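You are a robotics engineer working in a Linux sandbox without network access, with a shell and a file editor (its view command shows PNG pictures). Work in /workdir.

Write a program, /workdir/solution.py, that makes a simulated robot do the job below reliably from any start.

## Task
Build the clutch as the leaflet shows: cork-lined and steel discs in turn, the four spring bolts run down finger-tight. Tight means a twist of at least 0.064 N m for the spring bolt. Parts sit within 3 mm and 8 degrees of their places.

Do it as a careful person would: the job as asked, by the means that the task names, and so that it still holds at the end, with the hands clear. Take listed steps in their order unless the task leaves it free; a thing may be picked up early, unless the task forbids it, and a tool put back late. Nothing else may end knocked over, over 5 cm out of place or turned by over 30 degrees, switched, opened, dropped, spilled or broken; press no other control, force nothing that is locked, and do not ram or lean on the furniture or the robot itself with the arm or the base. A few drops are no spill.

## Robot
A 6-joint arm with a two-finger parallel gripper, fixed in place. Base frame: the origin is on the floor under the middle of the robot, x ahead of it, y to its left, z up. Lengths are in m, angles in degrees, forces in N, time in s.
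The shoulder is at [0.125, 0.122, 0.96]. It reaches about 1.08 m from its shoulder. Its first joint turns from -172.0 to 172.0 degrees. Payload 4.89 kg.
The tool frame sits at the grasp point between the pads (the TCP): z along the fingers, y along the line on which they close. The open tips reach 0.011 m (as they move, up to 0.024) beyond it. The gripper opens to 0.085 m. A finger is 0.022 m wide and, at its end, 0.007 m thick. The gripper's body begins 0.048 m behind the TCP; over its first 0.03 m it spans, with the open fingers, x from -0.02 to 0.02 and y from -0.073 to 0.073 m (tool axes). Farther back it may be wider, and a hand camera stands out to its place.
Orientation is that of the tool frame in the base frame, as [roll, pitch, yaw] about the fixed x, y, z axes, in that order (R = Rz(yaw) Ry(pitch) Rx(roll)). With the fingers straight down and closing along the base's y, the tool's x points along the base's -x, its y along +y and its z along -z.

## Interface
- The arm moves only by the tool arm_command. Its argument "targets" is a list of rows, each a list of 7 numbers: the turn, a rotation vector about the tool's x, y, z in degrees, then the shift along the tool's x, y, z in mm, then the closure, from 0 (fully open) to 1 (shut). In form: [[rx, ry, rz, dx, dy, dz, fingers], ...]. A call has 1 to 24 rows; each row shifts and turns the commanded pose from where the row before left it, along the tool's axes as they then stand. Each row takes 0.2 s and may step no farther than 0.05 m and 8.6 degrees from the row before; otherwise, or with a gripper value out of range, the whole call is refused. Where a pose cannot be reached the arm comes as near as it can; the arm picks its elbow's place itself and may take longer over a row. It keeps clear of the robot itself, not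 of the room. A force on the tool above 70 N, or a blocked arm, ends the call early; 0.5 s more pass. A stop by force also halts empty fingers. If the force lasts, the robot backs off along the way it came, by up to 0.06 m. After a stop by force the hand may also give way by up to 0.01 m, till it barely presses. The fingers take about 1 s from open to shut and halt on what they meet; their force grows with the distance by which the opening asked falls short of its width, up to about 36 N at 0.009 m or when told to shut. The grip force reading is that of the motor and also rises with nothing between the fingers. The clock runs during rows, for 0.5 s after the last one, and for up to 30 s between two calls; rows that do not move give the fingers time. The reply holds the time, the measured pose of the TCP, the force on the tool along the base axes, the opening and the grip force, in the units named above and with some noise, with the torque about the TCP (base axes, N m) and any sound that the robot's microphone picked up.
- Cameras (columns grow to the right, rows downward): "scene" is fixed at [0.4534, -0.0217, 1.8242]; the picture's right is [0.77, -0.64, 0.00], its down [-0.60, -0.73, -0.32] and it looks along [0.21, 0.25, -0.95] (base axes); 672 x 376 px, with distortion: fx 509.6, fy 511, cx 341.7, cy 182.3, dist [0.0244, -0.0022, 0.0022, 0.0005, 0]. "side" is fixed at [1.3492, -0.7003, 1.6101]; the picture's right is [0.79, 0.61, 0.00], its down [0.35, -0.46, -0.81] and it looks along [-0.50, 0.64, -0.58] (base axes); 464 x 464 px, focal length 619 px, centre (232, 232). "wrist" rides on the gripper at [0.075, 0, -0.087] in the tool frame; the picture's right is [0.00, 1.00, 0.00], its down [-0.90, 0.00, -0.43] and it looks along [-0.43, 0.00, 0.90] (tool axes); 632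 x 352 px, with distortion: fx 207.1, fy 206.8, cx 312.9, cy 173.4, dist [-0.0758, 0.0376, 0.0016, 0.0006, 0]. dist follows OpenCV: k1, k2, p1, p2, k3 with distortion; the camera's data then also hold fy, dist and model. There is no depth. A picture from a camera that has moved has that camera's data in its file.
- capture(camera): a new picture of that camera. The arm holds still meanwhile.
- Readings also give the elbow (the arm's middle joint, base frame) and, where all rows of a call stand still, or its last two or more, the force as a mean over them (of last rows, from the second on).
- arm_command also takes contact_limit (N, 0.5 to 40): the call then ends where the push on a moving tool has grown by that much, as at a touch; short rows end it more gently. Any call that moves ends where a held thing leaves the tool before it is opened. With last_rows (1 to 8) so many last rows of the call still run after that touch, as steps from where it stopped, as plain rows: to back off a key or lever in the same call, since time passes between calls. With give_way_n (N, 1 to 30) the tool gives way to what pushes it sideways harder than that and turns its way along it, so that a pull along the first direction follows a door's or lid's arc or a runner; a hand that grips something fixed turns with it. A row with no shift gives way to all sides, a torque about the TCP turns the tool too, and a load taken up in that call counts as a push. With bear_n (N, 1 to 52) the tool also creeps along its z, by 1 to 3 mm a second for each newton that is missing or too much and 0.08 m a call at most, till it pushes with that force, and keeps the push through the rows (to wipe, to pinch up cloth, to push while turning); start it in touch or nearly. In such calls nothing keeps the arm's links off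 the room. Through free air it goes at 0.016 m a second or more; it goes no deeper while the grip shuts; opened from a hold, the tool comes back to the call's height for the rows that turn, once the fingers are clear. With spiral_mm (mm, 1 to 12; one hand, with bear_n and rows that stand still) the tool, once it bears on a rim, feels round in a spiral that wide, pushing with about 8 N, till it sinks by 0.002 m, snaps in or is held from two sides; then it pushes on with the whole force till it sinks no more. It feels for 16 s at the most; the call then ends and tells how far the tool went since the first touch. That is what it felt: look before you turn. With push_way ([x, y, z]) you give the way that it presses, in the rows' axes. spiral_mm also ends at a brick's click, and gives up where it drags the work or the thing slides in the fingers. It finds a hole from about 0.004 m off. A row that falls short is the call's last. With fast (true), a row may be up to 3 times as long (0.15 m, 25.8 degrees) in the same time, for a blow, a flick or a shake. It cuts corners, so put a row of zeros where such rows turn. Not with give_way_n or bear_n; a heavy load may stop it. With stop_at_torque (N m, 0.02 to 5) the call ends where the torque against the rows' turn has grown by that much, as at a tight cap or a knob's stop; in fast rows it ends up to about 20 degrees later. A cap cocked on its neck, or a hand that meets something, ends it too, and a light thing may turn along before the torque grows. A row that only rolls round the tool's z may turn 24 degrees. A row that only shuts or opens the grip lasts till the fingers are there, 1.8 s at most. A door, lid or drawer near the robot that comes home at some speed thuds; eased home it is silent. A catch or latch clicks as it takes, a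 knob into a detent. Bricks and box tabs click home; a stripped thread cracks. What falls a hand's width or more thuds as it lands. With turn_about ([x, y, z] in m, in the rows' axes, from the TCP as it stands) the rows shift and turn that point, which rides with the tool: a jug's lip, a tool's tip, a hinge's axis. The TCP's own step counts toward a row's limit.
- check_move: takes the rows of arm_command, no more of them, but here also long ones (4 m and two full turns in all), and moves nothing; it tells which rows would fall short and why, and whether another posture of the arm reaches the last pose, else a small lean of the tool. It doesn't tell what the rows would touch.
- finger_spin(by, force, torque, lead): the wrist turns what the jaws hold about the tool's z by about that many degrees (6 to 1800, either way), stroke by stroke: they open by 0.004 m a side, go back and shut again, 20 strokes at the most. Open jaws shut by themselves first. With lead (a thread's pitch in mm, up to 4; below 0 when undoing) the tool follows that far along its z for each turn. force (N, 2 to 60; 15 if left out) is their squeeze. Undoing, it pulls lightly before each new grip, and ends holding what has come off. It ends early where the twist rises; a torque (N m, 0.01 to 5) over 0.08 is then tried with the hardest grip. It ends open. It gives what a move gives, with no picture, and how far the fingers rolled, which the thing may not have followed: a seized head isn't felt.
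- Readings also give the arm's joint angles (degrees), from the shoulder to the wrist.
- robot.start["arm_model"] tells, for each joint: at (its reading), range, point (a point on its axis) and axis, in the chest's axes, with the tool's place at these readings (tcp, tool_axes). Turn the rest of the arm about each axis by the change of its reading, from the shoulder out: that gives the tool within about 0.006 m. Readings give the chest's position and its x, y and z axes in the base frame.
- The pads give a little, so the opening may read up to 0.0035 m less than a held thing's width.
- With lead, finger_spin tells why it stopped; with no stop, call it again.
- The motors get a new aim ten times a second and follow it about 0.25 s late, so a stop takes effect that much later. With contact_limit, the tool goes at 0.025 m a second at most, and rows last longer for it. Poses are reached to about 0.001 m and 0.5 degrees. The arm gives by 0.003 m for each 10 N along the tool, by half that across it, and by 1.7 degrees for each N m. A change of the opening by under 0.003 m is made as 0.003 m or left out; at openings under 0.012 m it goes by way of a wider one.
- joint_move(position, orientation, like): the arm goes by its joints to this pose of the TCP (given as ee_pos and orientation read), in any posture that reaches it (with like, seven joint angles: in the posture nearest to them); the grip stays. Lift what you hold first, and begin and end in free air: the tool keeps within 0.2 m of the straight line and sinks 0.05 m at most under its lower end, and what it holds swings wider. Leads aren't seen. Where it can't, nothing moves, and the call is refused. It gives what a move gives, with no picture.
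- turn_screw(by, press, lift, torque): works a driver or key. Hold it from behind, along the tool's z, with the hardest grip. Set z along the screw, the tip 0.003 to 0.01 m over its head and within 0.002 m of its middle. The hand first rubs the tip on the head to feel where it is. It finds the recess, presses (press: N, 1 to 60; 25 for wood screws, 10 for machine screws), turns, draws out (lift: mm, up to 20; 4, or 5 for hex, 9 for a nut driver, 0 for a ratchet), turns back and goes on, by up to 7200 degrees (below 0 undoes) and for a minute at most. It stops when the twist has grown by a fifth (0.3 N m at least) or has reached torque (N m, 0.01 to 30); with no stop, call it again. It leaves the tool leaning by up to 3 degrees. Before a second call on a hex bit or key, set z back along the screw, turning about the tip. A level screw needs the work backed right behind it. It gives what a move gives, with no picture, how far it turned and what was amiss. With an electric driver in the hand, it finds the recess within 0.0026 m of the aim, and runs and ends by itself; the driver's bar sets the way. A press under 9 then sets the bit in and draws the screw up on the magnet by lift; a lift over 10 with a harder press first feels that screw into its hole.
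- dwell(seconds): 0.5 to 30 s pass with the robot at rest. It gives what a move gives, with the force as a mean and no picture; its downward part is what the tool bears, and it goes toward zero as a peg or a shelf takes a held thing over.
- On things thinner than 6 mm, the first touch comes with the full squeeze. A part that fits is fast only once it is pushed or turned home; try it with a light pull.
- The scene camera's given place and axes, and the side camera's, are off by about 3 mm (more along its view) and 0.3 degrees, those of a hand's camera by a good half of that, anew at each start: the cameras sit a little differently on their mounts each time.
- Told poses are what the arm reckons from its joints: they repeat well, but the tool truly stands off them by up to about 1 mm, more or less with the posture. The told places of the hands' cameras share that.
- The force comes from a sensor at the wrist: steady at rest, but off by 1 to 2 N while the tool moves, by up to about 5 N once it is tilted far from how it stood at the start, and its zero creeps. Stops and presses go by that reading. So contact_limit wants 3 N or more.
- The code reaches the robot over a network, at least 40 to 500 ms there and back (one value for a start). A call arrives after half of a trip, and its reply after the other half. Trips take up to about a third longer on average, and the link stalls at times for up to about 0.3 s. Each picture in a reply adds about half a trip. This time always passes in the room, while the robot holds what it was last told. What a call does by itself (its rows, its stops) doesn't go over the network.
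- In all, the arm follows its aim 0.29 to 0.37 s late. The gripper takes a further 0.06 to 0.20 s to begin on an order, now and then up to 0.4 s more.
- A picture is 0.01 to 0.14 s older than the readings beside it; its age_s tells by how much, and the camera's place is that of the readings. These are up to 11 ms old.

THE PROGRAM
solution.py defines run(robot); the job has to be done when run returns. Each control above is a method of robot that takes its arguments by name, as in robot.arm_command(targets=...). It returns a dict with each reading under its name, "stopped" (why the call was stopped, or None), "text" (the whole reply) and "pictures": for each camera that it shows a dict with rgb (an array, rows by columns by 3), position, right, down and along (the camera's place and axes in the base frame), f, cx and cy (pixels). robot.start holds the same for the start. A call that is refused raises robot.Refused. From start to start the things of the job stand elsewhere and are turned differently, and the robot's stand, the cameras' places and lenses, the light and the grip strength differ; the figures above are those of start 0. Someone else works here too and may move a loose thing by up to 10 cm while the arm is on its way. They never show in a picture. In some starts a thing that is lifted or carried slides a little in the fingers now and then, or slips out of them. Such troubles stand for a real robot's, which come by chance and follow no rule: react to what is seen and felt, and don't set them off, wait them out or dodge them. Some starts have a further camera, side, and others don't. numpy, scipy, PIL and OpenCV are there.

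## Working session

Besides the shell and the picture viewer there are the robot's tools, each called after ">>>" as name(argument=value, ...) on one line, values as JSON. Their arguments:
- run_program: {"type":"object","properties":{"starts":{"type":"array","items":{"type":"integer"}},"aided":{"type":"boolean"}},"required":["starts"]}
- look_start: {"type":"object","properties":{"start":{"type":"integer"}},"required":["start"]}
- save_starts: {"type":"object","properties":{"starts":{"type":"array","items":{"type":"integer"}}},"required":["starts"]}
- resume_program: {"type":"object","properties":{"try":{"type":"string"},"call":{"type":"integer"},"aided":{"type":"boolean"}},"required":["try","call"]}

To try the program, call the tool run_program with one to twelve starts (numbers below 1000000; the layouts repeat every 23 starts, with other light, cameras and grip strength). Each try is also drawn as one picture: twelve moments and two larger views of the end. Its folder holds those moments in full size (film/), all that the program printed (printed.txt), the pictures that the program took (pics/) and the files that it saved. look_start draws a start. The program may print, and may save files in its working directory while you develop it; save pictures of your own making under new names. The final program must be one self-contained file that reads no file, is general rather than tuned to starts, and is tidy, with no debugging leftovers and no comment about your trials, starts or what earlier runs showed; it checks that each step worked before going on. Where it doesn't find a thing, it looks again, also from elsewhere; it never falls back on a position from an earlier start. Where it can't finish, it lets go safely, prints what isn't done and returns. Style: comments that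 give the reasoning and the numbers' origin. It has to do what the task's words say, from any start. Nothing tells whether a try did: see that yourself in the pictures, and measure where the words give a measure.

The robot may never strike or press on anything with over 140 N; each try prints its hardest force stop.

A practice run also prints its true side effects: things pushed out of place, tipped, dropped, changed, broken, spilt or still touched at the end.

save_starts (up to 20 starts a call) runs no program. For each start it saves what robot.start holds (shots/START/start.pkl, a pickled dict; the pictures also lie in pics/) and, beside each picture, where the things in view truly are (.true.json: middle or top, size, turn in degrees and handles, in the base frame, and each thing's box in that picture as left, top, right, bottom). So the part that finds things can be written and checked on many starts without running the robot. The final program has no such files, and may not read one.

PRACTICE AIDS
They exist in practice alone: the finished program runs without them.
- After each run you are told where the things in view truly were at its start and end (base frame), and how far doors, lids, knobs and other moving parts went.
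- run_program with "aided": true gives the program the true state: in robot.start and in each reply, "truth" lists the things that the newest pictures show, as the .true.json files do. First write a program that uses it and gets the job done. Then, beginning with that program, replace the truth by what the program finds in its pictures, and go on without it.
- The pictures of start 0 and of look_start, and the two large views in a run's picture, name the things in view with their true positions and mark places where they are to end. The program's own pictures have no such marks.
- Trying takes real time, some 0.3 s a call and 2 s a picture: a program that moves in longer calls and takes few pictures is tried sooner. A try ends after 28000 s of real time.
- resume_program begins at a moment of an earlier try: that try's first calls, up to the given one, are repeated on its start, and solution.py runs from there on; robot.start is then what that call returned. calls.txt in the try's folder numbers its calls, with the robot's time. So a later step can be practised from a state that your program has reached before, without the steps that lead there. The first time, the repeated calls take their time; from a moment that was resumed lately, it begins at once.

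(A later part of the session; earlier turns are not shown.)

```bash
cd /workdir; python3 -c "
import json,glob,numpy as np
for s in range(23):
    seen={}
    for c in ['scene','side','wrist']:
        try: d=json.load(open(f'shots/{s}/pics/000_{c}.true.json'))
        except: continue
        for t in d['things']:
            seen[(t['name'],tuple(t.get('centre',t.get('top'))))]=t
    T=list(seen.values())
    ck=np.array([t['centre'] for t in T if t['name'].startswith('cork')]); st=np.array([t['centre'] for t in T if t['name'].startswith('steel')])
    u=st.mean(0)-ck.mean(0); u=u[:2]/np.linalg.norm(u[:2]); v=np.array([-u[1],u[0]])
    o=np.vstack([ck,st]).mean(0)[:2]
    print(s,len(ck),len(st),'ang',round(np.degrees(np.arctan2(u[1],u[0]))),'o',o.round(3),'robot uv',(-o@u).round(3),(-o@v).round(3), 'cork yaw',set(t['yaw'] for t in T if t['name'].startswith('cork')),'steel',[t['yaw'] for t in T if t['name'].startswith('steel')])
    print('    ',' '.join(f\"{t['name'][:9]}({(np.array(t['centre'][:2])-o)@u:.2f},{(np.array(t['centre'][:2])-o)@v:.2f},{t['centre'][2]},t{t['tilt']},r{np.hypot(t['centre'][0]-.06,t['centre'][1]):.2f})\" for t in T if 'disc' not in t['name']))
"
```

```text
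0 5 4 ang -45 o [0.477 0.378] robot uv -0.071 -0.605 cork yaw {45.0} steel [135.0, 135.0, 135.0, -45.0]
     push piec(0.70,-0.07,0.765,t0,r0.88) release b(0.70,-0.14,0.754,t0,r0.84) pressure (0.48,0.05,0.76,t0,r0.79) clutch sp(0.48,0.14,0.763,t0,r0.87) clutch sp(0.64,-0.06,0.763,t0,r0.84) clutch sp(0.18,-0.13,0.763,t0,r0.49) clutch sp(0.72,-0.00,0.763,t0,r0.93)
1 5 4 ang -45 o [0.513 0.414] robot uv -0.069 -0.655 cork yaw {45.0} steel [135.0, 135.0, 135.0, -45.0]
     push piec(0.68,-0.09,0.765,t0,r0.88) release b(0.42,0.10,0.754,t0,r0.84) pressure (0.51,0.07,0.76,t0,r0.87) clutch sp(0.30,-0.13,0.763,t0,r0.58) clutch sp(0.60,0.18,0.763,t0,r1.01) clutch sp(0.36,-0.09,0.763,t0,r0.65) clutch sp(0.47,-0.14,0.763,t0,r0.69)
2 5 4 ang -135 o [ 0.732 -0.194] robot uv 0.38 -0.655 cork yaw {-45.0} steel [45.0, 45.0, 45.0, -135.0]
     push piec(0.57,0.21,0.765,t0,r0.86) release b(0.28,-0.12,0.754,t0,r0.50) pressure (0.49,0.01,0.76,t0,r0.64) clutch sp(0.51,-0.13,0.763,t0,r0.51) clutch sp(0.64,0.15,0.763,t0,r0.82) clutch sp(0.35,-0.14,0.763,t0,r0.48) clutch sp(0.68,-0.16,0.763,t0,r0.57)
3 5 4 ang -45 o [0.477 0.449] robot uv -0.02 -0.655 cork yaw {45.0} steel [135.0, 135.0, 135.0, -45.0]
     push piec(0.56,0.11,0.765,t0,r0.90) release b(0.20,-0.11,0.754,t0,r0.53) pressure (0.42,0.07,0.76,t0,r0.79) clutch sp(0.27,-0.15,0.763,t0,r0.53) clutch sp(0.64,0.16,0.763,t0,r0.99) clutch sp(0.45,-0.04,0.763,t0,r0.72) clutch sp(0.38,-0.11,0.763,t0,r0.62)
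4 5 4 ang -45 o [0.477 0.378] robot uv -0.071 -0.605 cork yaw {45.0} steel [135.0, 135.0, 135.0, -45.0]
     push piec(0.67,-0.06,0.765,t0,r0.86) release b(0.68,-0.10,0.754,t0,r0.84) pressure (0.48,0.08,0.76,t0,r0.82) clutch sp(0.51,-0.09,0.763,t0,r0.72) clutch sp(0.12,-0.10,0.763,t0,r0.49) clutch sp(0.54,-0.04,0.763,t0,r0.77) clutch sp(0.61,0.23,0.763,t0,r1.01)
5 5 4 ang -45 o [0.477 0.52 ] robot uv 0.03 -0.705 cork yaw {45.0} steel [135.0, 135.0, 135.0, -45.0]
     push piec(0.45,0.10,0.765,t0,r0.85) release b(0.23,0.13,0.754,t0,r0.81) pressure (0.49,0.00,0.76,t0,r0.78) clutch sp(0.68,-0.14,0.763,t0,r0.81) clutch sp(0.27,-0.13,0.763,t0,r0.57) clutch sp(0.65,0.16,0.763,t0,r1.00) clutch sp(0.39,-0.12,0.763,t0,r0.62)
6 5 4 ang -135 o [ 0.732 -0.053] robot uv 0.479 -0.556 cork yaw {-45.0} steel [45.0, 45.0, 45.0, -135.0]
     push piec(0.46,-0.07,0.765,t0,r0.44) release b(0.49,-0.00,0.754,t0,r0.51) pressure (0.46,0.10,0.76,t0,r0.62) clutch sp(0.05,-0.11,0.763,t0,r0.56) clutch sp(0.19,-0.10,0.763,t0,r0.48) clutch sp(0.48,-0.15,0.763,t0,r0.36) clutch sp(0.55,-0.14,0.763,t0,r0.39)
7 5 4 ang -45 o [0.548 0.378] robot uv -0.121 -0.655 cork yaw {45.0} steel [135.0, 135.0, 135.0, -45.0]
     push piec(0.50,-0.08,0.765,t0,r0.79) release b(0.55,-0.14,0.754,t0,r0.79) pressure (0.45,0.05,0.76,t0,r0.85) clutch sp(0.61,0.15,0.763,t0,r1.02) clutch sp(0.35,-0.14,0.763,t0,r0.64) clutch sp(0.54,-0.06,0.763,t0,r0.83) clutch sp(0.67,-0.01,0.763,t0,r0.96)
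8 5 4 ang -45 o [0.371 0.484] robot uv 0.079 -0.605 cork yaw {45.0} steel [135.0, 135.0, 135.0, -45.0]
     push piec(0.54,-0.13,0.765,t0,r0.61) release b(0.67,-0.05,0.754,t0,r0.75) pressure (0.51,0.04,0.76,t0,r0.72) clutch sp(0.55,-0.06,0.763,t0,r0.66) clutch sp(0.46,0.18,0.763,t0,r0.81) clutch sp(0.34,0.17,0.763,t0,r0.77) clutch sp(0.70,0.06,0.763,t0,r0.85)
9 5 4 ang -45 o [0.442 0.484] robot uv 0.03 -0.655 cork yaw {45.0} steel [135.0, 135.0, 135.0, -45.0]
     push piec(0.43,-0.12,0.765,t0,r0.61) release b(0.47,-0.05,0.754,t0,r0.69) pressure (0.48,0.06,0.76,t0,r0.79) clutch sp(0.28,0.15,0.763,t0,r0.79) clutch sp(0.41,-0.06,0.763,t0,r0.65) clutch sp(0.32,0.17,0.763,t0,r0.82) clutch sp(0.67,0.18,0.763,t0,r0.99)
10 5 4 ang -45 o [0.442 0.484] robot uv 0.03 -0.655 cork yaw {45.0} steel [135.0, 135.0, 135.0, -45.0]
     push piec(0.55,-0.03,0.765,t0,r0.76) release b(0.65,-0.14,0.754,t0,r0.75) pressure (0.43,0.05,0.76,t0,r0.75) clutch sp(0.22,-0.10,0.763,t0,r0.54) clutch sp(0.30,-0.14,0.763,t0,r0.53) clutch sp(0.33,-0.10,0.763,t0,r0.57) clutch sp(0.44,-0.05,0.763,t0,r0.67)
11 5 4 ang -45 o [0.442 0.414] robot uv -0.019 -0.605 cork yaw {45.0} steel [135.0, 135.0, 135.0, -45.0]
     push piec(0.30,0.12,0.76,t66,r0.73) release b(0.70,-0.02,0.754,t0,r0.87) pressure (0.44,0.09,0.76,t0,r0.78) clutch sp(0.56,0.06,0.763,t0,r0.82) clutch sp(0.69,0.16,0.763,t0,r0.99) clutch sp(0.52,-0.02,0.763,t0,r0.73) clutch sp(0.57,-0.01,0.763,t0,r0.78)
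12 5 4 ang -45 o [0.442 0.343] robot uv -0.069 -0.555 cork yaw {45.0} steel [135.0, 135.0, 135.0, -45.0]
     push piec(0.27,0.14,0.765,t0,r0.71) release b(0.16,0.00,0.754,t0,r0.54) pressure (0.46,0.07,0.76,t0,r0.76) clutch sp(0.26,-0.12,0.763,t0,r0.48) clutch sp(0.56,0.16,0.763,t0,r0.89) clutch sp(0.22,0.15,0.763,t0,r0.70) clutch sp(0.51,-0.11,0.763,t0,r0.67)
13 5 4 ang -45 o [0.442 0.484] robot uv 0.03 -0.655 cork yaw {45.0} steel [135.0, 135.0, 135.0, -45.0]
     push piec(0.69,-0.00,0.765,t0,r0.87) release b(0.21,-0.11,0.754,t0,r0.52) pressure (0.44,0.08,0.76,t0,r0.78) clutch sp(0.35,-0.17,0.763,t0,r0.52) clutch sp(0.16,-0.04,0.763,t0,r0.58) clutch sp(0.26,-0.11,0.763,t0,r0.54) clutch sp(0.55,-0.10,0.763,t0,r0.70)
14 5 4 ang -45 o [0.442 0.414] robot uv -0.019 -0.605 cork yaw {45.0} steel [135.0, 135.0, 135.0, -45.0]
     push piec(0.33,0.11,0.765,t0,r0.74) release b(0.43,0.03,0.754,t0,r0.72) pressure (0.57,0.18,0.76,t0,r0.92) clutch sp(0.67,0.05,0.763,t0,r0.89) clutch sp(0.18,-0.12,0.763,t0,r0.47) clutch sp(0.68,0.01,0.763,t0,r0.87) clutch sp(0.31,-0.12,0.763,t0,r0.53)
15 5 4 ang -45 o [0.477 0.52 ] robot uv 0.03 -0.705 cork yaw {45.0} steel [135.0, 135.0, 135.0, -45.0]
     push piec(0.38,-0.09,0.765,t0,r0.65) release b(0.54,-0.08,0.754,t0,r0.75) pressure (0.45,0.07,0.76,t0,r0.83) clutch sp(0.28,-0.11,0.763,t0,r0.59) clutch sp(0.56,0.07,0.763,t0,r0.88) clutch sp(0.70,0.06,0.763,t0,r0.96) clutch sp(0.24,0.15,0.763,t0,r0.83)
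16 5 4 ang -45 o [0.442 0.414] robot uv -0.019 -0.605 cork yaw {45.0} steel [135.0, 135.0, 135.0, -45.0]
     push piec(0.67,0.22,0.765,t0,r1.01) release b(0.31,0.16,0.754,t0,r0.78) pressure (0.49,0.08,0.76,t0,r0.79) clutch sp(0.70,-0.13,0.763,t0,r0.81) clutch sp(0.70,-0.03,0.763,t0,r0.86) clutch sp(0.16,-0.11,0.763,t0,r0.47) clutch sp(0.60,0.18,0.763,t0,r0.94)
17 5 4 ang -45 o [0.407 0.378] robot uv -0.02 -0.555 cork yaw {45.0} steel [135.0, 135.0, 135.0, -45.0]
     push piec(0.22,0.15,0.765,t0,r0.69) release b(0.51,-0.14,0.754,t0,r0.62) pressure (0.50,0.03,0.76,t0,r0.73) clutch sp(0.47,-0.11,0.763,t0,r0.60) clutch sp(0.58,0.16,0.763,t0,r0.88) clutch sp(0.40,0.05,0.763,t0,r0.67) clutch sp(0.24,-0.11,0.763,t0,r0.46)
18 5 4 ang -45 o [0.442 0.555] robot uv 0.081 -0.705 cork yaw {45.0} steel [135.0, 135.0, 135.0, -45.0]
     push piec(0.35,-0.07,0.765,t0,r0.64) release b(0.13,-0.10,0.754,t0,r0.57) pressure (0.48,0.06,0.76,t0,r0.80) clutch sp(0.28,-0.13,0.763,t0,r0.56) clutch sp(0.53,0.17,0.763,t0,r0.92) clutch sp(0.53,-0.12,0.763,t0,r0.68) clutch sp(0.35,-0.11,0.763,t0,r0.59)
19 5 4 ang -45 o [0.477 0.378] robot uv -0.071 -0.605 cork yaw {45.0} steel [135.0, 135.0, 135.0, -45.0]
     push piec(0.63,0.18,0.765,t0,r0.99) release b(0.29,-0.12,0.754,t0,r0.54) pressure (0.46,0.07,0.76,t0,r0.80) clutch sp(0.24,0.13,0.763,t0,r0.75) clutch sp(0.14,-0.13,0.763,t0,r0.46) clutch sp(0.50,-0.13,0.763,t0,r0.68) clutch sp(0.23,-0.12,0.763,t0,r0.51)
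20 5 4 ang -45 o [0.477 0.59 ] robot uv 0.078 -0.755 cork yaw {45.0} steel [135.0, 135.0, 135.0, -45.0]
     push piec(0.32,0.14,0.765,t0,r0.88) release b(0.40,0.11,0.754,t0,r0.86) pressure (0.54,0.03,0.76,t0,r0.86) clutch sp(0.33,-0.13,0.763,t0,r0.62) clutch sp(0.29,-0.14,0.763,t0,r0.60) clutch sp(0.70,-0.14,0.763,t0,r0.82) clutch sp(0.20,-0.09,0.763,t0,r0.62)
21 5 4 ang -45 o [0.477 0.52 ] robot uv 0.03 -0.705 cork yaw {45.0} steel [135.0, 135.0, 135.0, -45.0]
     push piec(0.58,0.05,0.765,t0,r0.87) release b(0.48,0.07,0.754,t0,r0.84) pressure (0.55,0.25,0.76,t0,r1.03) clutch sp(0.70,0.14,0.763,t0,r1.01) clutch sp(0.21,-0.11,0.763,t0,r0.57) clutch sp(0.68,-0.00,0.763,t0,r0.90) clutch sp(0.41,-0.07,0.763,t0,r0.68)
22 5 4 ang -45 o [0.477 0.449] robot uv -0.02 -0.655 cork yaw {45.0} steel [135.0, 135.0, 135.0, -45.0]
     push piec(0.61,0.15,0.765,t0,r0.96) release b(0.66,0.03,0.754,t0,r0.90) pressure (0.50,-0.02,0.76,t0,r0.76) clutch sp(0.28,-0.13,0.763,t0,r0.55) clutch sp(0.21,-0.12,0.763,t0,r0.53) clutch sp(0.69,0.11,0.763,t0,r0.99) clutch sp(0.35,-0.09,0.763,t0,r0.62)
```

```bash
cd /workdir; python3 -c "
import cv2,numpy as np
im=cv2.imread('shots/0/pics/000_scene.png')
cv2.imwrite('v/a.png',cv2.resize(im[0:150,200:440],None,fx=6,fy=6,interpolation=cv2.INTER_CUBIC))
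cv2.imwrite('v/b.png',cv2.resize(im[100:310,140:600],None,fx=4,fy=4,interpolation=cv2.INTER_CUBIC))
im=cv2.imread('shots/0/pics/000_side.png')
cv2.imwrite('v/c.png',cv2.resize(im[80:440,140:460],None,fx=4,fy=4,interpolation=cv2.INTER_CUBIC))
"
```

```text
(no output)
```

View /workdir/v/a.png

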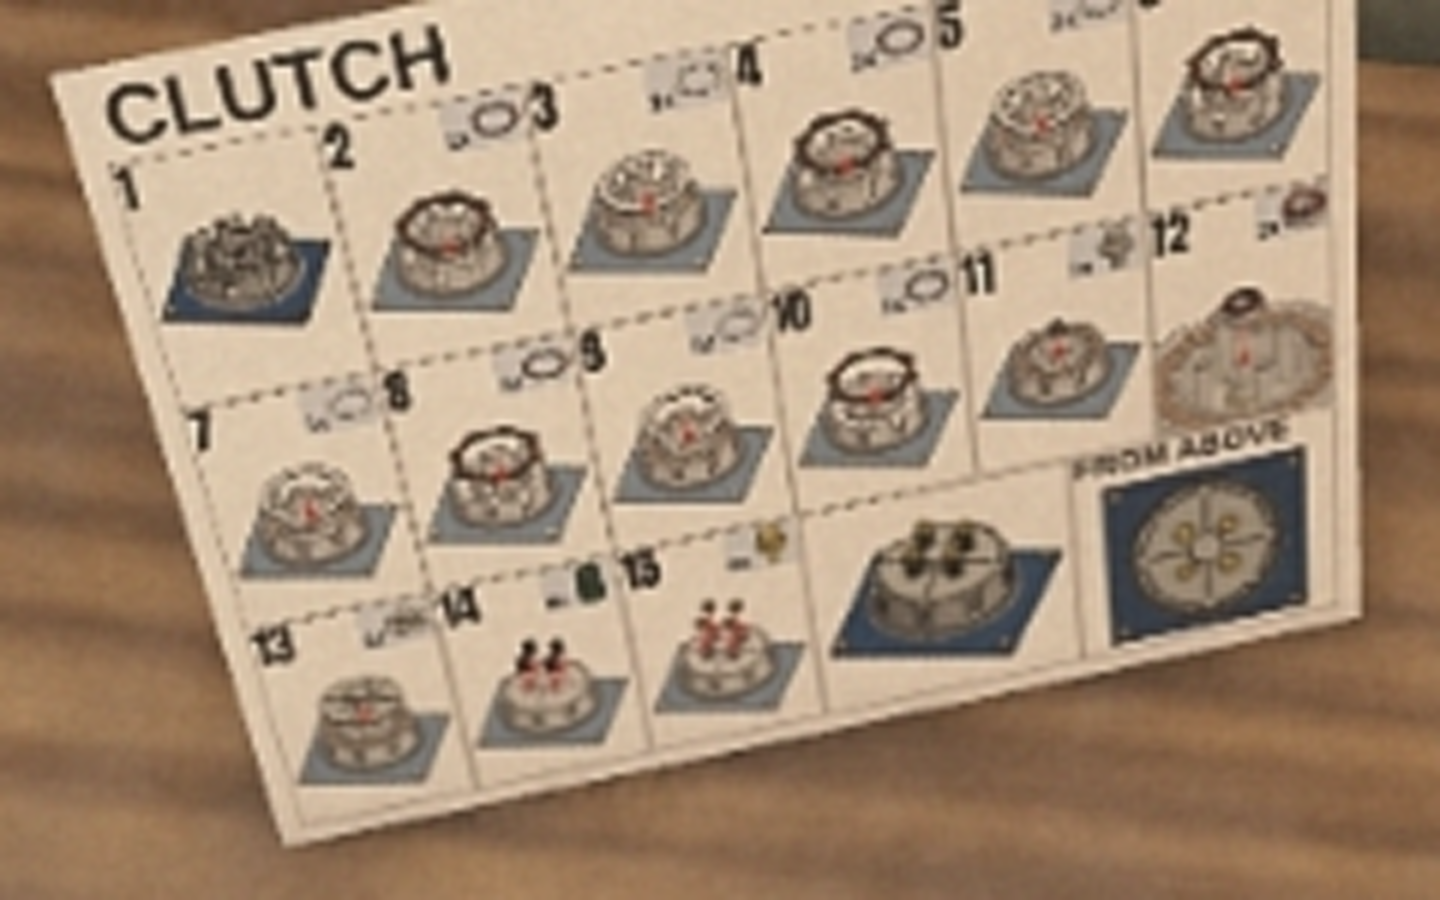

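View /workdir/v/c.png

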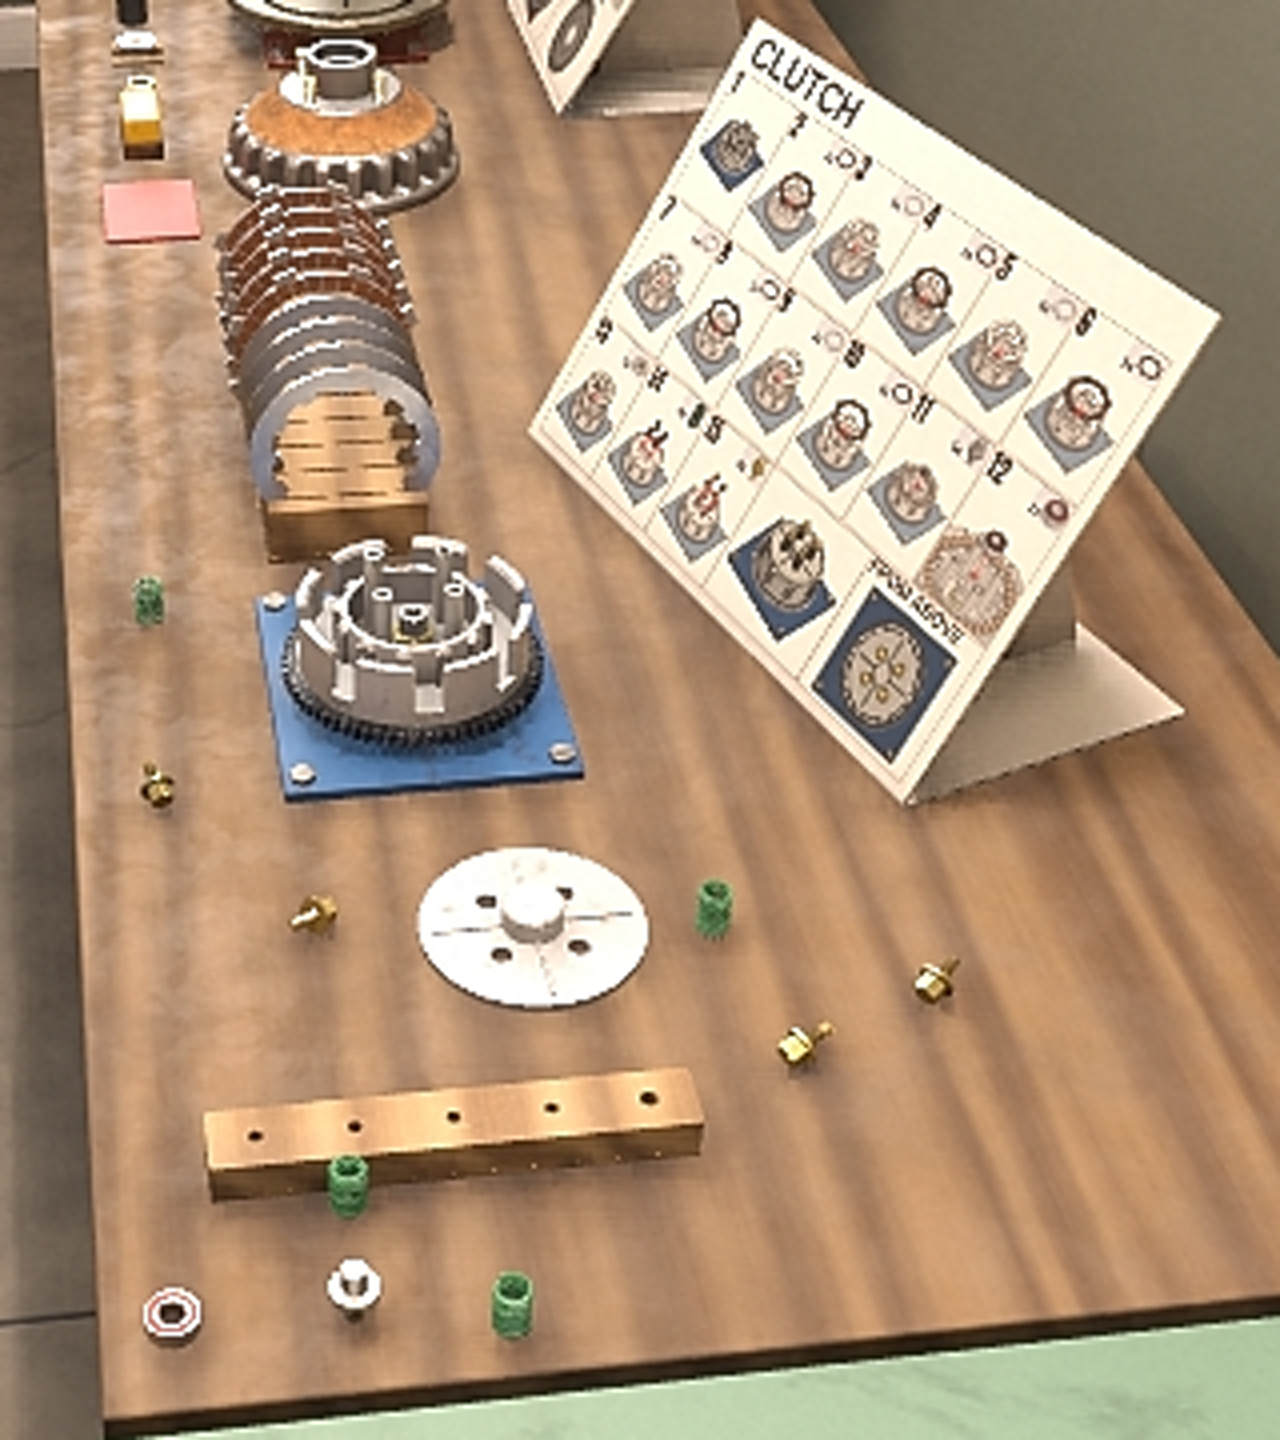

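```bash
mkdir -p /workdir/dev; cd /workdir; cat > dev/lib0.py <<'EOF'
import numpy as np, cv2, pickle, time
from scipy.spatial.transform import Rotation as Rot

def rot(axis, deg):
    a=np.array(axis,float); return Rot.from_rotvec(a/np.linalg.norm(a)*np.radians(deg)).as_matrix()
def down(yaw):
    """fingers down, tool x along heading yaw"""
    c,s=np.cos(np.radians(yaw)),np.sin(np.radians(yaw))
    x=np.array([c,s,0]); z=np.array([0,0,-1.]); return np.column_stack([x,np.cross(z,x),z])
class Arm:
    def __init__(s,robot):
        s.r=robot; s.take(robot.start); s.g=0.0; s.n=0
    def take(s,rep):
        s.rep=rep; s.p=np.array(rep['ee_pos'],float); s.R=Rot.from_euler('xyz',rep['orientation'],degrees=True).as_matrix(); return rep
    def rows(s,p,R,step=0.045,turn=8.0,p0=None,R0=None,n=None):
        p0=s.p if p0 is None else p0; R0=s.R if R0 is None else R0
        rv=Rot.from_matrix(R0.T@R).as_rotvec(); d=np.array(p)-p0
        n=n or max(1,int(np.ceil(max(np.linalg.norm(d)/step,np.degrees(np.linalg.norm(rv))/turn))))
        out=[]
        for i in range(n):
            Ri=R0@Rot.from_rotvec(rv*i/n).as_matrix()
            out.append([*map(float,np.degrees(rv/n)),*map(float,Ri.T@d/n*1000),float(s.g)])
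        return out
    def go(s,p,R=None,step=0.045,turn=8.0,**kw):
        R=s.R if R is None else R
        rows=s.rows(p,R,step,turn)
        for i in range(0,len(rows),24):
            s.take(s.r.arm_command(targets=rows[i:i+24],**kw))
            if s.rep['stopped']: print('STOP',s.rep['stopped']); break
        return s.rep
    def grip(s,g,n=1):
        s.g=g; return s.take(s.r.arm_command(targets=[[0,0,0,0,0,0,g]]*n))
    def snap(s,name,cam='wrist'):
        rep=s.r.capture(camera=cam); pic=rep['pictures'][cam]
        pickle.dump(dict(pic,p=s.p,R=s.R),open(f'{name}.pkl','wb'))
        return pic
    def err(s,p,R):
        return ((s.p-p)*1000).round(1), np.degrees(Rot.from_matrix(s.R@R.T).as_rotvec()).round(2)
CAM=np.array([0.075,0,-0.087])
def cam_pose(target,dist,yaw,tilt=0):
    """tool pose with the camera looking at target from dist; tilt=0 is straight down"""
    R=down(yaw)@rot([0,1,0],25.4+tilt)
    along=R@np.array([-0.429,0,0.903])
    return np.array(target)-along*dist-R@CAM,R
EOF
cat dev/lib0.py > solution.py; cat >> solution.py <<'EOF'
def run(robot):
    a=Arm(robot)
    print(robot.start.keys())
    print([m for m in dir(robot) if not m.startswith('_')])
    o=np.array([0.477,0.378,0]); u=np.array([1,-1,0])/2**.5; v=np.array([1,1,0])/2**.5; Z=np.array([0,0,1.])
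    B=o+0.277*u+0.0*v+0.80*Z
    t=time.time()
    p,R=cam_pose(B,0.25,225)
    rep=a.go(p,R); print(rep['text'], list(rep['pictures']), time.time()-t, a.err(p,R))
    t=time.time(); a.snap('b25'); print(time.time()-t)
    p,R=cam_pose(B,0.16,225)
    rep=a.go(p,R); print(rep['text'], a.err(p,R)); a.snap('b16')
    print(robot.check_move(targets=[[0,0,0,0,0,-500,0]])['text'])
    a.grip(1.0); print(a.rep['text']); a.snap('b16closed')
    a.snap('side_closed','side')
    a.grip(0.0)
    p,R=cam_pose(o+0.8*Z,0.25,225)
    a.go(p,R); a.snap('rack25')
    p,R=cam_pose(o+0.5*u+0.75*Z,0.25,225)
    a.go(p+0.05*Z,R); a.go(p,R); a.snap('parts25')
EOF
```

```text
(no output)
```

>>> run_program(starts=[0], aided=true)

```text
start 0: the program ran to its end; ended at 19 s after 14 calls; force stops 0; side effects: none; picture: runs/003_start0/film.png
truly, at the start (base frame, m): cork-lined disc middle [0.392, 0.463, 0.819], turned 45.0 degrees; steel disc middle [0.499, 0.357, 0.818], turned 135.0 degrees; cork-lined disc middle [0.414, 0.442, 0.819], turned 45.0 degrees; steel disc middle [0.52, 0.336, 0.818], turned 135.0 degrees; cork-lined disc middle [0.435, 0.421, 0.819], turned 45.0 degrees; steel disc middle [0.541, 0.315, 0.818], turned 135.0 degrees; cork-lined disc middle [0.456, 0.4, 0.819], turned 45.0 degrees; steel disc middle [0.562, 0.294, 0.818], turned -45.0 degrees; cork-lined disc middle [0.477, 0.378, 0.819], turned 45.0 degrees; push piece middle [0.927, -0.165, 0.765], turned 24.0 degrees; release bearing middle [0.869, -0.216, 0.754], turned 91.0 degrees; pressure plate middle [0.851, 0.079, 0.76], turned -44.0 degrees; clutch spring middle [0.921, 0.137, 0.763], turned 102.0 degrees; clutch spring middle [0.887, -0.118, 0.763], turned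 -145.0 degrees; clutch spring middle [0.518, 0.161, 0.763], turned 2.0 degrees; clutch spring middle [0.983, -0.128, 0.763], turned -7.0 degrees
truly, at the end (base frame, m): cork-lined disc middle [0.392, 0.463, 0.819], turned 45.0 degrees; steel disc middle [0.499, 0.357, 0.818], turned 135.0 degrees; cork-lined disc middle [0.414, 0.442, 0.819], turned 45.0 degrees; steel disc middle [0.52, 0.336, 0.818], turned 135.0 degrees; cork-lined disc middle [0.435, 0.421, 0.819], turned 45.0 degrees; steel disc middle [0.541, 0.315, 0.818], turned 135.0 degrees; cork-lined disc middle [0.456, 0.4, 0.819], turned 45.0 degrees; steel disc middle [0.562, 0.294, 0.818], turned -45.0 degrees; cork-lined disc middle [0.477, 0.378, 0.819], turned 45.0 degrees; push piece middle [0.927, -0.165, 0.765], turned 24.0 degrees; release bearing middle [0.869, -0.216, 0.754], turned 91.0 degrees; pressure plate middle [0.851, 0.079, 0.76], turned -44.0 degrees; clutch spring middle [0.921, 0.137, 0.763], turned 102.0 degrees; clutch spring middle [0.887, -0.118, 0.763], turned -145.0 degrees; clutch spring middle [0.518, 0.161, 0.763], turned 2.0 degrees; clutch spring middle [0.983, -0.128, 0.763], turned -7.0 degrees
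dict_keys(['stopped', 'text', 'time', 'ee_pos', 'orientation', 'contact_force', 'wrist_torque', 'grip_width', 'grip_force', 'joint angles', 'elbow', 'chest position', 'chest axes', 'truth', 'pictures', 'arm_model'])
['Refused', 'start']
time: 3.1
ee_pos: [0.6941, 0.203, 0.9398]
orientation: [-179.7, -25.5, -135.1]
contact_force: [0.6, -0.3, -0.4]
wrist_torque: [0.04, 0.12, -0.02]
grip_width: 0.0853
grip_force: 0.0
joint angles: [11.3, 40.0, 0.0, 63.4, 81.9, 104.1, -31.1]
elbow: [0.326, 0.0599, 1.286]
joints allow a turn about the tool's z of: [200.0, -140.0]
chest position: [-0.0001, -0.0001, 0.96]
chest axes: [[1.0, 0.0, 0.0], [0.0, 1.0, 0.0], [0.0, 0.0, 1.0]] [] 1.1425092220306396 (array([-0.3, -0.6,  0.6]), array([-0.26, -0.12,  0.03]))
0.708319902420044
time: 5.4
ee_pos: [0.6942, 0.205, 0.8489]
orientation: [179.8, -25.5, -134.9]
contact_force: [0.4, -0.5, -0.1]
wrist_torque: [0.09, 0.05, -0.02]
grip_width: 0.0853
grip_force: 0.0
joint angles: [11.3, 44.5, 0.0, 69.4, 92.2, 103.7, -31.2]
elbow: [0.351, 0.0649, 1.263]
joints allow a turn about the tool's z of: [200.0, -140.0]
chest position: [-0.0001, -0.0001, 0.96]
chest axes: [[1.0, 0.0, 0.0], [0.0, 1.0, 0.0], [0.0, 0.0, 1.0]] (array([-0.2,  1.4, -0.3]), array([0.06, 0.2 , 0.01]))
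would fall short: row 1 (row 1: joint 3 at its end (1 is at the shoulder); short by 0.282 m and 0.0 degrees; no clear posture reaches the last pose from here)
time: 8.1
ee_pos: [0.6913, 0.2092, 0.8504]
orientation: [179.1, -25.4, -134.4]
contact_force: [-8.1, 9.6, 2.9]
mean force: [-5.86, 6.7, 1.99]
wrist_torque: [0.41, 0.5, -0.25]
grip_width: 0.0472
grip_force: 36.1
joint angles: [11.5, 44.3, 0.0, 69.4, 91.8, 103.1, -31.3]
elbow: [0.3502, 0.066, 1.264]
joints allow a turn about the tool's z of: [200.0, -140.0]
chest position: [-0.0004, 0.0001, 0.96]
chest axes: [[1.0, 0.0, 0.0003], [0.0, 1.0, -0.0002], [-0.0003, 0.0002, 1.0]]
```

```bash
cd /workdir; ls runs/003_start0 runs/003_start0/*/; cat runs/003_start0/calls.txt; cat > dev/show.py <<'EOF'
import sys,pickle,cv2,numpy as np
def load(f): return pickle.load(open(f,'rb'))
if __name__=='__main__':
    out=sys.argv[1]; sc=float(sys.argv[2]); cols=int(sys.argv[3]); ims=[]
    for f in sys.argv[4:]:
        crop=None
        if ':' in f: f,c=f.split(':'); crop=list(map(int,c.split(',')))
        im=load(f)['rgb'][:,:,::-1] if f.endswith('pkl') else cv2.imread(f)
        if crop: im=im[crop[1]:crop[3],crop[0]:crop[2]]
        im=cv2.resize(im,None,fx=sc,fy=sc,interpolation=cv2.INTER_CUBIC if sc>1 else cv2.INTER_AREA)
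        cv2.putText(im,f.split('/')[-1],(3,14),0,0.5,(0,255,255),1); ims.append(im)
    h=max(i.shape[0] for i in ims); w=max(i.shape[1] for i in ims)
    ims=[cv2.copyMakeBorder(i,0,h-i.shape[0],0,w-i.shape[1],0) for i in ims]
    while len(ims)%cols: ims.append(ims[0]*0)
    cv2.imwrite(out,np.vstack([np.hstack(ims[i:i+cols]) for i in range(0,len(ims),cols)]))
EOF
R=runs/003_start0; python3 dev/show.py v/a.png 1.5 2 $R/b25.pkl $R/b16.pkl $R/rack25.pkl $R/parts25.pkl
```

```text
runs/003_start0:
b16.pkl
b16closed.pkl
b25.pkl
calls.txt
film
film.png
parts25.pkl
pics
printed.txt
rack25.pkl
side_closed.pkl
solution.py

runs/003_start0/film/:
00_0s.png
01_0s.png
02_5s.png
03_5s.png
04_5s.png
05_13s.png
06_13s.png
07_19s.png
08_19s.png
09_19s.png
10_19s.png
11_19s.png

runs/003_start0/pics/:
000_scene.json
000_scene.png
000_side.json
000_side.png
000_wrist.json
000_wrist.png
002_wrist.json
002_wrist.png
005_wrist.json
005_wrist.png
008_wrist.json
008_wrist.png
009_side.json
009_side.png
013_wrist.json
013_wrist.png
017_wrist.json
017_wrist.png
1 3.1 s arm_command
2 3.2 s capture
3 5.4 s arm_command
4 5.5 s capture
5 5.7 s check_move
6 8.1 s arm_command
7 8.2 s capture
8 8.3 s capture
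9 10.3 s arm_command
10 12.6 s arm_command
11 12.7 s capture
12 16.7 s arm_command
13 18.7 s arm_command
14 18.8 s capture
```

View /workdir/v/a.png

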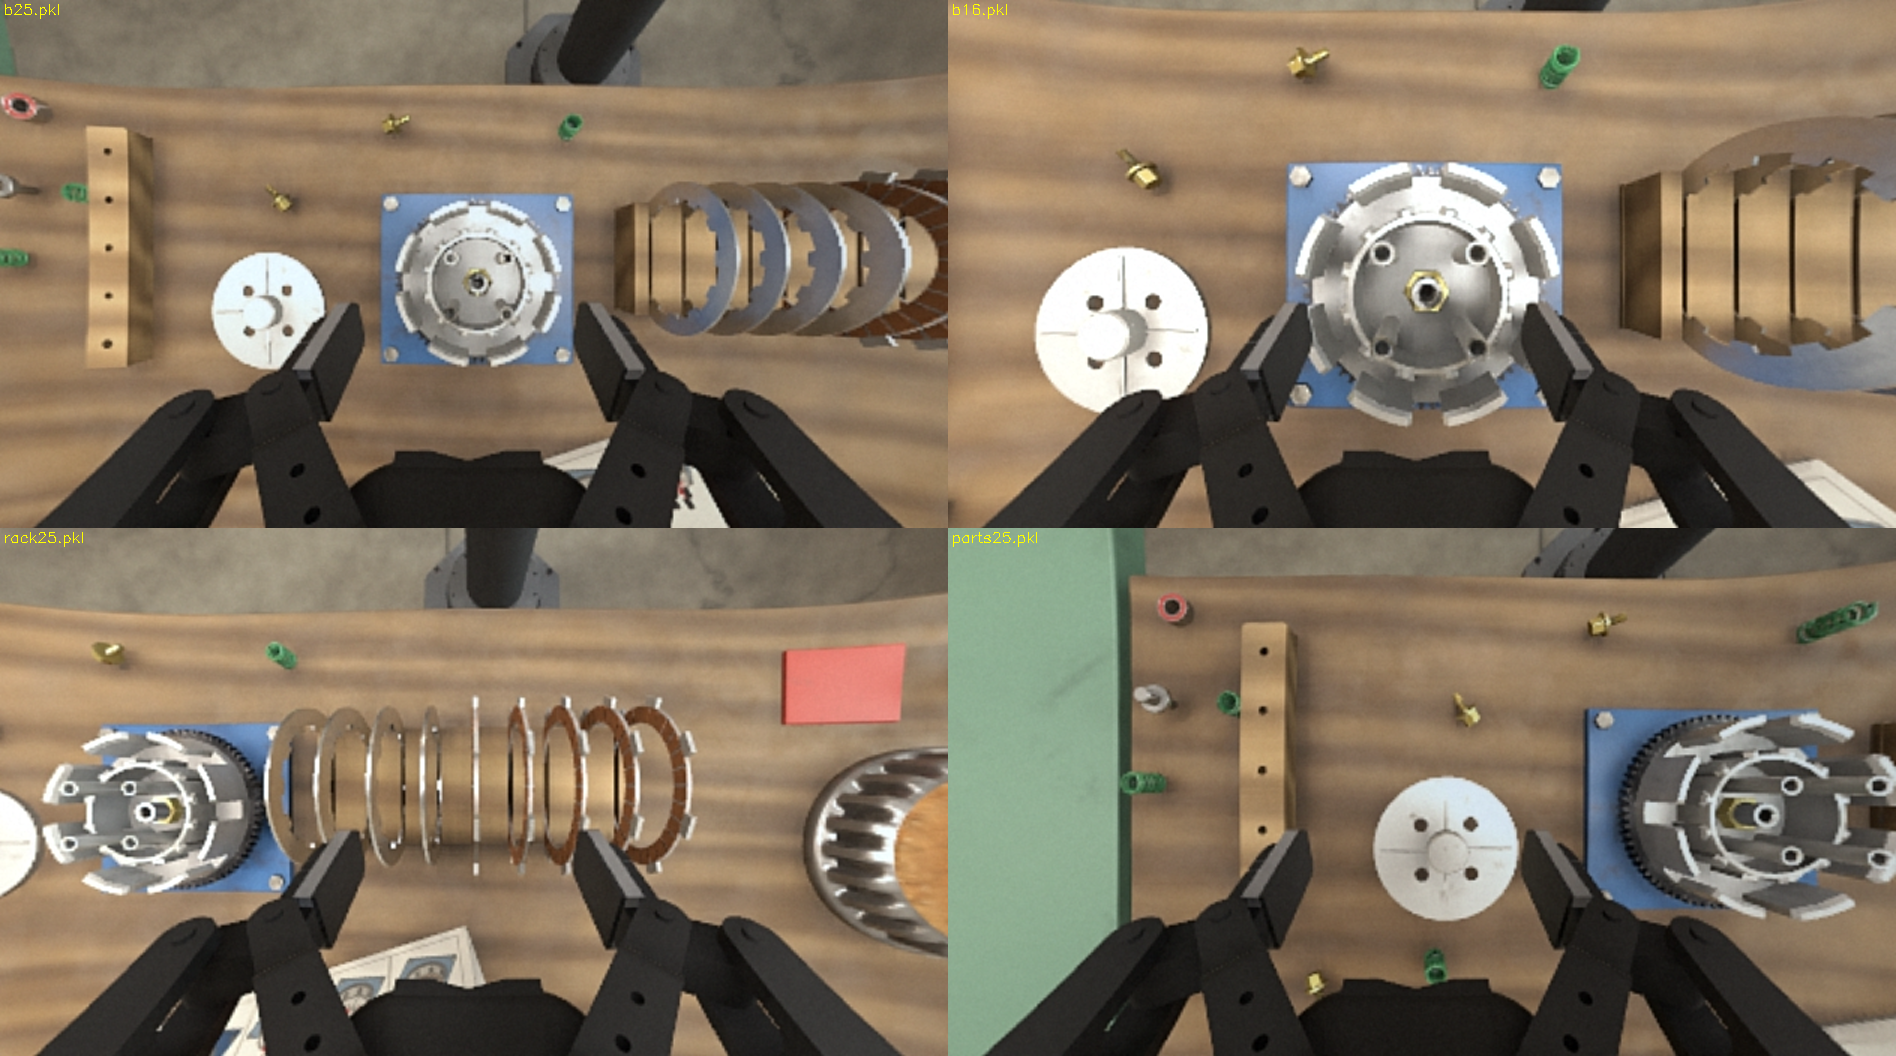

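```bash
cd /workdir; cat > dev/kin.py <<'EOF'
import numpy as np, pickle
from scipy.spatial.transform import Rotation as Rot
class Kin:
    def __init__(s,st):
        m=st['arm_model']; idx=[0,1,3,4,5,6]
        c=np.array(st['chest position']); A=np.array(st['chest axes']).T
        s.q0=np.array(m['at'])[idx]; s.rng=np.array(m['range'])[idx]
        s.pt=np.array(m['point'])[idx]@A.T+c; s.ax=np.array(m['axis'])[idx]@A.T; s.ax/=np.linalg.norm(s.ax,axis=1)[:,None]
        s.tcp=A@np.array(m['tcp'])+c; s.R=A@np.array(m['tool_axes']).T
    def fk(s,q,full=False):
        R=np.eye(3); t=np.zeros(3); P=[];AX=[]
        for i in range(6):
            P.append(R@s.pt[i]+t); AX.append(R@s.ax[i])
            Ri=Rot.from_rotvec(s.ax[i]*np.radians(q[i]-s.q0[i])).as_matrix()
            t=t+R@(s.pt[i]-Ri@s.pt[i]); R=R@Ri
        if full: return R@s.tcp+t,R@s.R,np.array(P),np.array(AX)
        return R@s.tcp+t,R@s.R
if __name__=='__main__':
    np.set_printoptions(precision=4,suppress=True)
    for n in [0,1,2,6,14]:
        st=pickle.load(open(f'shots/{n}/start.pkl','rb')); k=Kin(st)
        print(n,st['joint angles'],st['arm_model']['range'])
        p,R,P,AX=k.fk(np.zeros(6),True); print(np.hstack([P,AX]),p,R,sep='\n')
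        if n==0: print(k.fk(np.array([11.3,40,63.4,81.9,104.1,-31.1]))[0])
EOF
python3 dev/kin.py | head -50
cat dev/lib0.py > solution.py; cat >> solution.py <<'EOF'
def run(robot):
    a=Arm(robot)
    o=np.array([0.477,0.378,0]); u=np.array([1,-1,0])/2**.5; v=np.array([1,1,0])/2**.5; Z=np.array([0,0,1.])
    B=o+0.275*u+0.012*v+0.82*Z
    def look(name,T,d,yaw,tilt,lift=0):
        p,R=cam_pose(T,d,yaw,tilt)
        if lift:
            a.go(np.array([*a.p[:2],max(a.p[2],0.97)])); a.go(np.array([*p[:2],0.97]),R)
        a.go(p,R); a.snap(name); print(name,a.p,a.rep['joint angles'],a.err(p,R))
    look('b0',B,0.18,225,0,1)
    look('b30',B+0.02*Z,0.16,225,-30)
    look('b55',B+0.02*Z,0.17,225,-55)
    look('b80',B+0.02*Z,0.19,225,-80)
    look('b90',B+0.0*Z,0.21,225,-90)
    look('bu45',B+0.02*Z,0.17,300,-45,1)
    D=np.array([0.562,0.294,0.83])
    look('d0',D+0.02*Z,0.19,315,-55,1)
    look('d1',o+0.85*Z,0.18,225,-50,1)
    look('d2',np.array([0.392,0.463,0.85]),0.18,135,-55,1)
    look('d3',o+0.82*Z,0.22,225,-88,1)
    look('pp',np.array([0.851,0.079,0.76]),0.17,225,-50,1)
    look('pp0',np.array([0.851,0.079,0.76]),0.15,225,0)
    look('push',np.array([0.9,-0.19,0.765]),0.15,190,-50,1)
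    look('push0',np.array([0.9,-0.19,0.765]),0.16,190,-10)
    look('spring',np.array([0.518,0.161,0.765]),0.14,225,-70,1)
    look('bolt',o+0.375*u-0.135*v+0.76*Z,0.14,225,-70,1)
    look('bolt0',o+0.375*u-0.135*v+0.76*Z,0.14,225,0)
    look('leaf',o+0.26*u+0.24*v+0.86*Z,0.2,225,-50,1)
EOF
```

```text
0 [-28.1, -4.6, 0.0, 110.5, 105.8, 90.1, -27.9] [[-170.0, 170.0], [-95.0, 112.0], [0.0, 0.0], [2.0, 164.0], [-66.0, 273.0], [-170.0, 170.0], [-175.0, 175.0]]
[[ 0.0599 -0.0001  0.96    0.      0.      1.    ]
 [ 0.0599  0.1379  0.96   -0.0001  1.      0.    ]
 [ 0.0598  0.0069  1.385  -0.0001  1.     -0.    ]
 [ 0.0597  0.0069  1.7771  0.0001 -1.      0.    ]
 [ 0.0597  0.1339  1.7771 -1.     -0.0001 -0.0002]
 [ 0.1597  0.234   1.7771 -0.0001  1.      0.0001]]
[0.1597 0.376  1.7771]
[[-1.     -0.0003 -0.0001]
 [-0.0001 -0.0001  1.    ]
 [-0.0003  1.      0.0001]]
[0.6939 0.2032 0.9398]
1 [21.2, -14.1, 0.0, 116.3, 102.2, 89.9, 21.2] [[-170.0, 170.0], [-95.0, 112.0], [0.0, 0.0], [2.0, 164.0], [-66.0, 273.0], [-170.0, 170.0], [-175.0, 175.0]]
[[ 0.0601 -0.0001  0.9601  0.      0.      1.    ]
 [ 0.0601  0.1379  0.9601  0.      1.      0.    ]
 [ 0.0601  0.0069  1.3851  0.      1.      0.    ]
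 [ 0.0601  0.0069  1.777  -0.     -1.      0.    ]
 [ 0.0601  0.1339  1.777  -1.      0.     -0.    ]
 [ 0.1601  0.2338  1.777   0.0001  1.     -0.    ]]
[0.1601 0.3759 1.777 ]
[[-1.      0.0001  0.0001]
 [ 0.0001  0.      1.    ]
 [ 0.0001  1.     -0.    ]]
2 [-67.6, 0.0, 0.0, 93.2, 93.2, 89.9, -67.5] [[-170.0, 170.0], [-95.0, 112.0], [0.0, 0.0], [2.0, 164.0], [-66.0, 273.0], [-170.0, 170.0], [-175.0, 175.0]]
[[ 0.0598  0.      0.9598  0.      0.      1.    ]
 [ 0.0599  0.138   0.9598  0.0001  1.      0.    ]
 [ 0.0599  0.007   1.3848  0.0001  1.      0.    ]
 [ 0.0599  0.007   1.7768 -0.0001 -1.     -0.    ]
 [ 0.0598  0.134   1.7768 -1.      0.0001 -0.0001]
 [ 0.1598  0.2341  1.7768  0.      1.      0.0001]]
[0.1598 0.3762 1.7767]
[[-1.      0.0001  0.    ]
 [ 0.     -0.0001  1.    ]
 [ 0.0001  1.      0.0001]]
6 [-54.1, 2.9, 0.0, 90.6, 93.5, 90.0, -54.1] [[-170.0, 170.0], [-95.0, 112.0], [0.0, 0.0], [2.0, 164.0], [-66.0, 273.0], [-170.0, 170.0], [-175.0, 175.0]]
[[ 0.0601 -0.      0.96    0.      0.      1.    ]
 [ 0.0601  0.138   0.96    0.0003  1.      0.    ]
 [ 0.0601  0.007   1.385   0.0003  1.     -0.    ]
 [ 0.0602  0.007   1.7771 -0.0003 -1.     -0.    ]
 [ 0.0602  0.134   1.7771 -1.      0.0003 -0.0001]
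 [ 0.1602  0.234   1.7771  0.0003  1.      0.    ]]
[0.1602 0.376  1.7771]
[[-1.     -0.      0.0003]
 [ 0.0003 -0.      1.    ]
 [-0.      1.      0.    ]]
14 [50.1, 5.6, 0.0, 98.9, 104.5, 90.1, 50.1] [[-170.0, 170.0], [-95.0, 112.0], [0.0, 0.0], [2.0, 164.0], [-66.0, 273.0], [-170.0, 170.0], [-175.0, 175.0]]
[[ 0.0598 -0.0001  0.96    0.      0.      1.    ]
 [ 0.0599  0.1379  0.96    0.0001  1.      0.    ]
 [ 0.0598  0.0069  1.385   0.0001  1.      0.    ]
 [ 0.0598  0.007   1.777  -0.0001 -1.     -0.    ]
```

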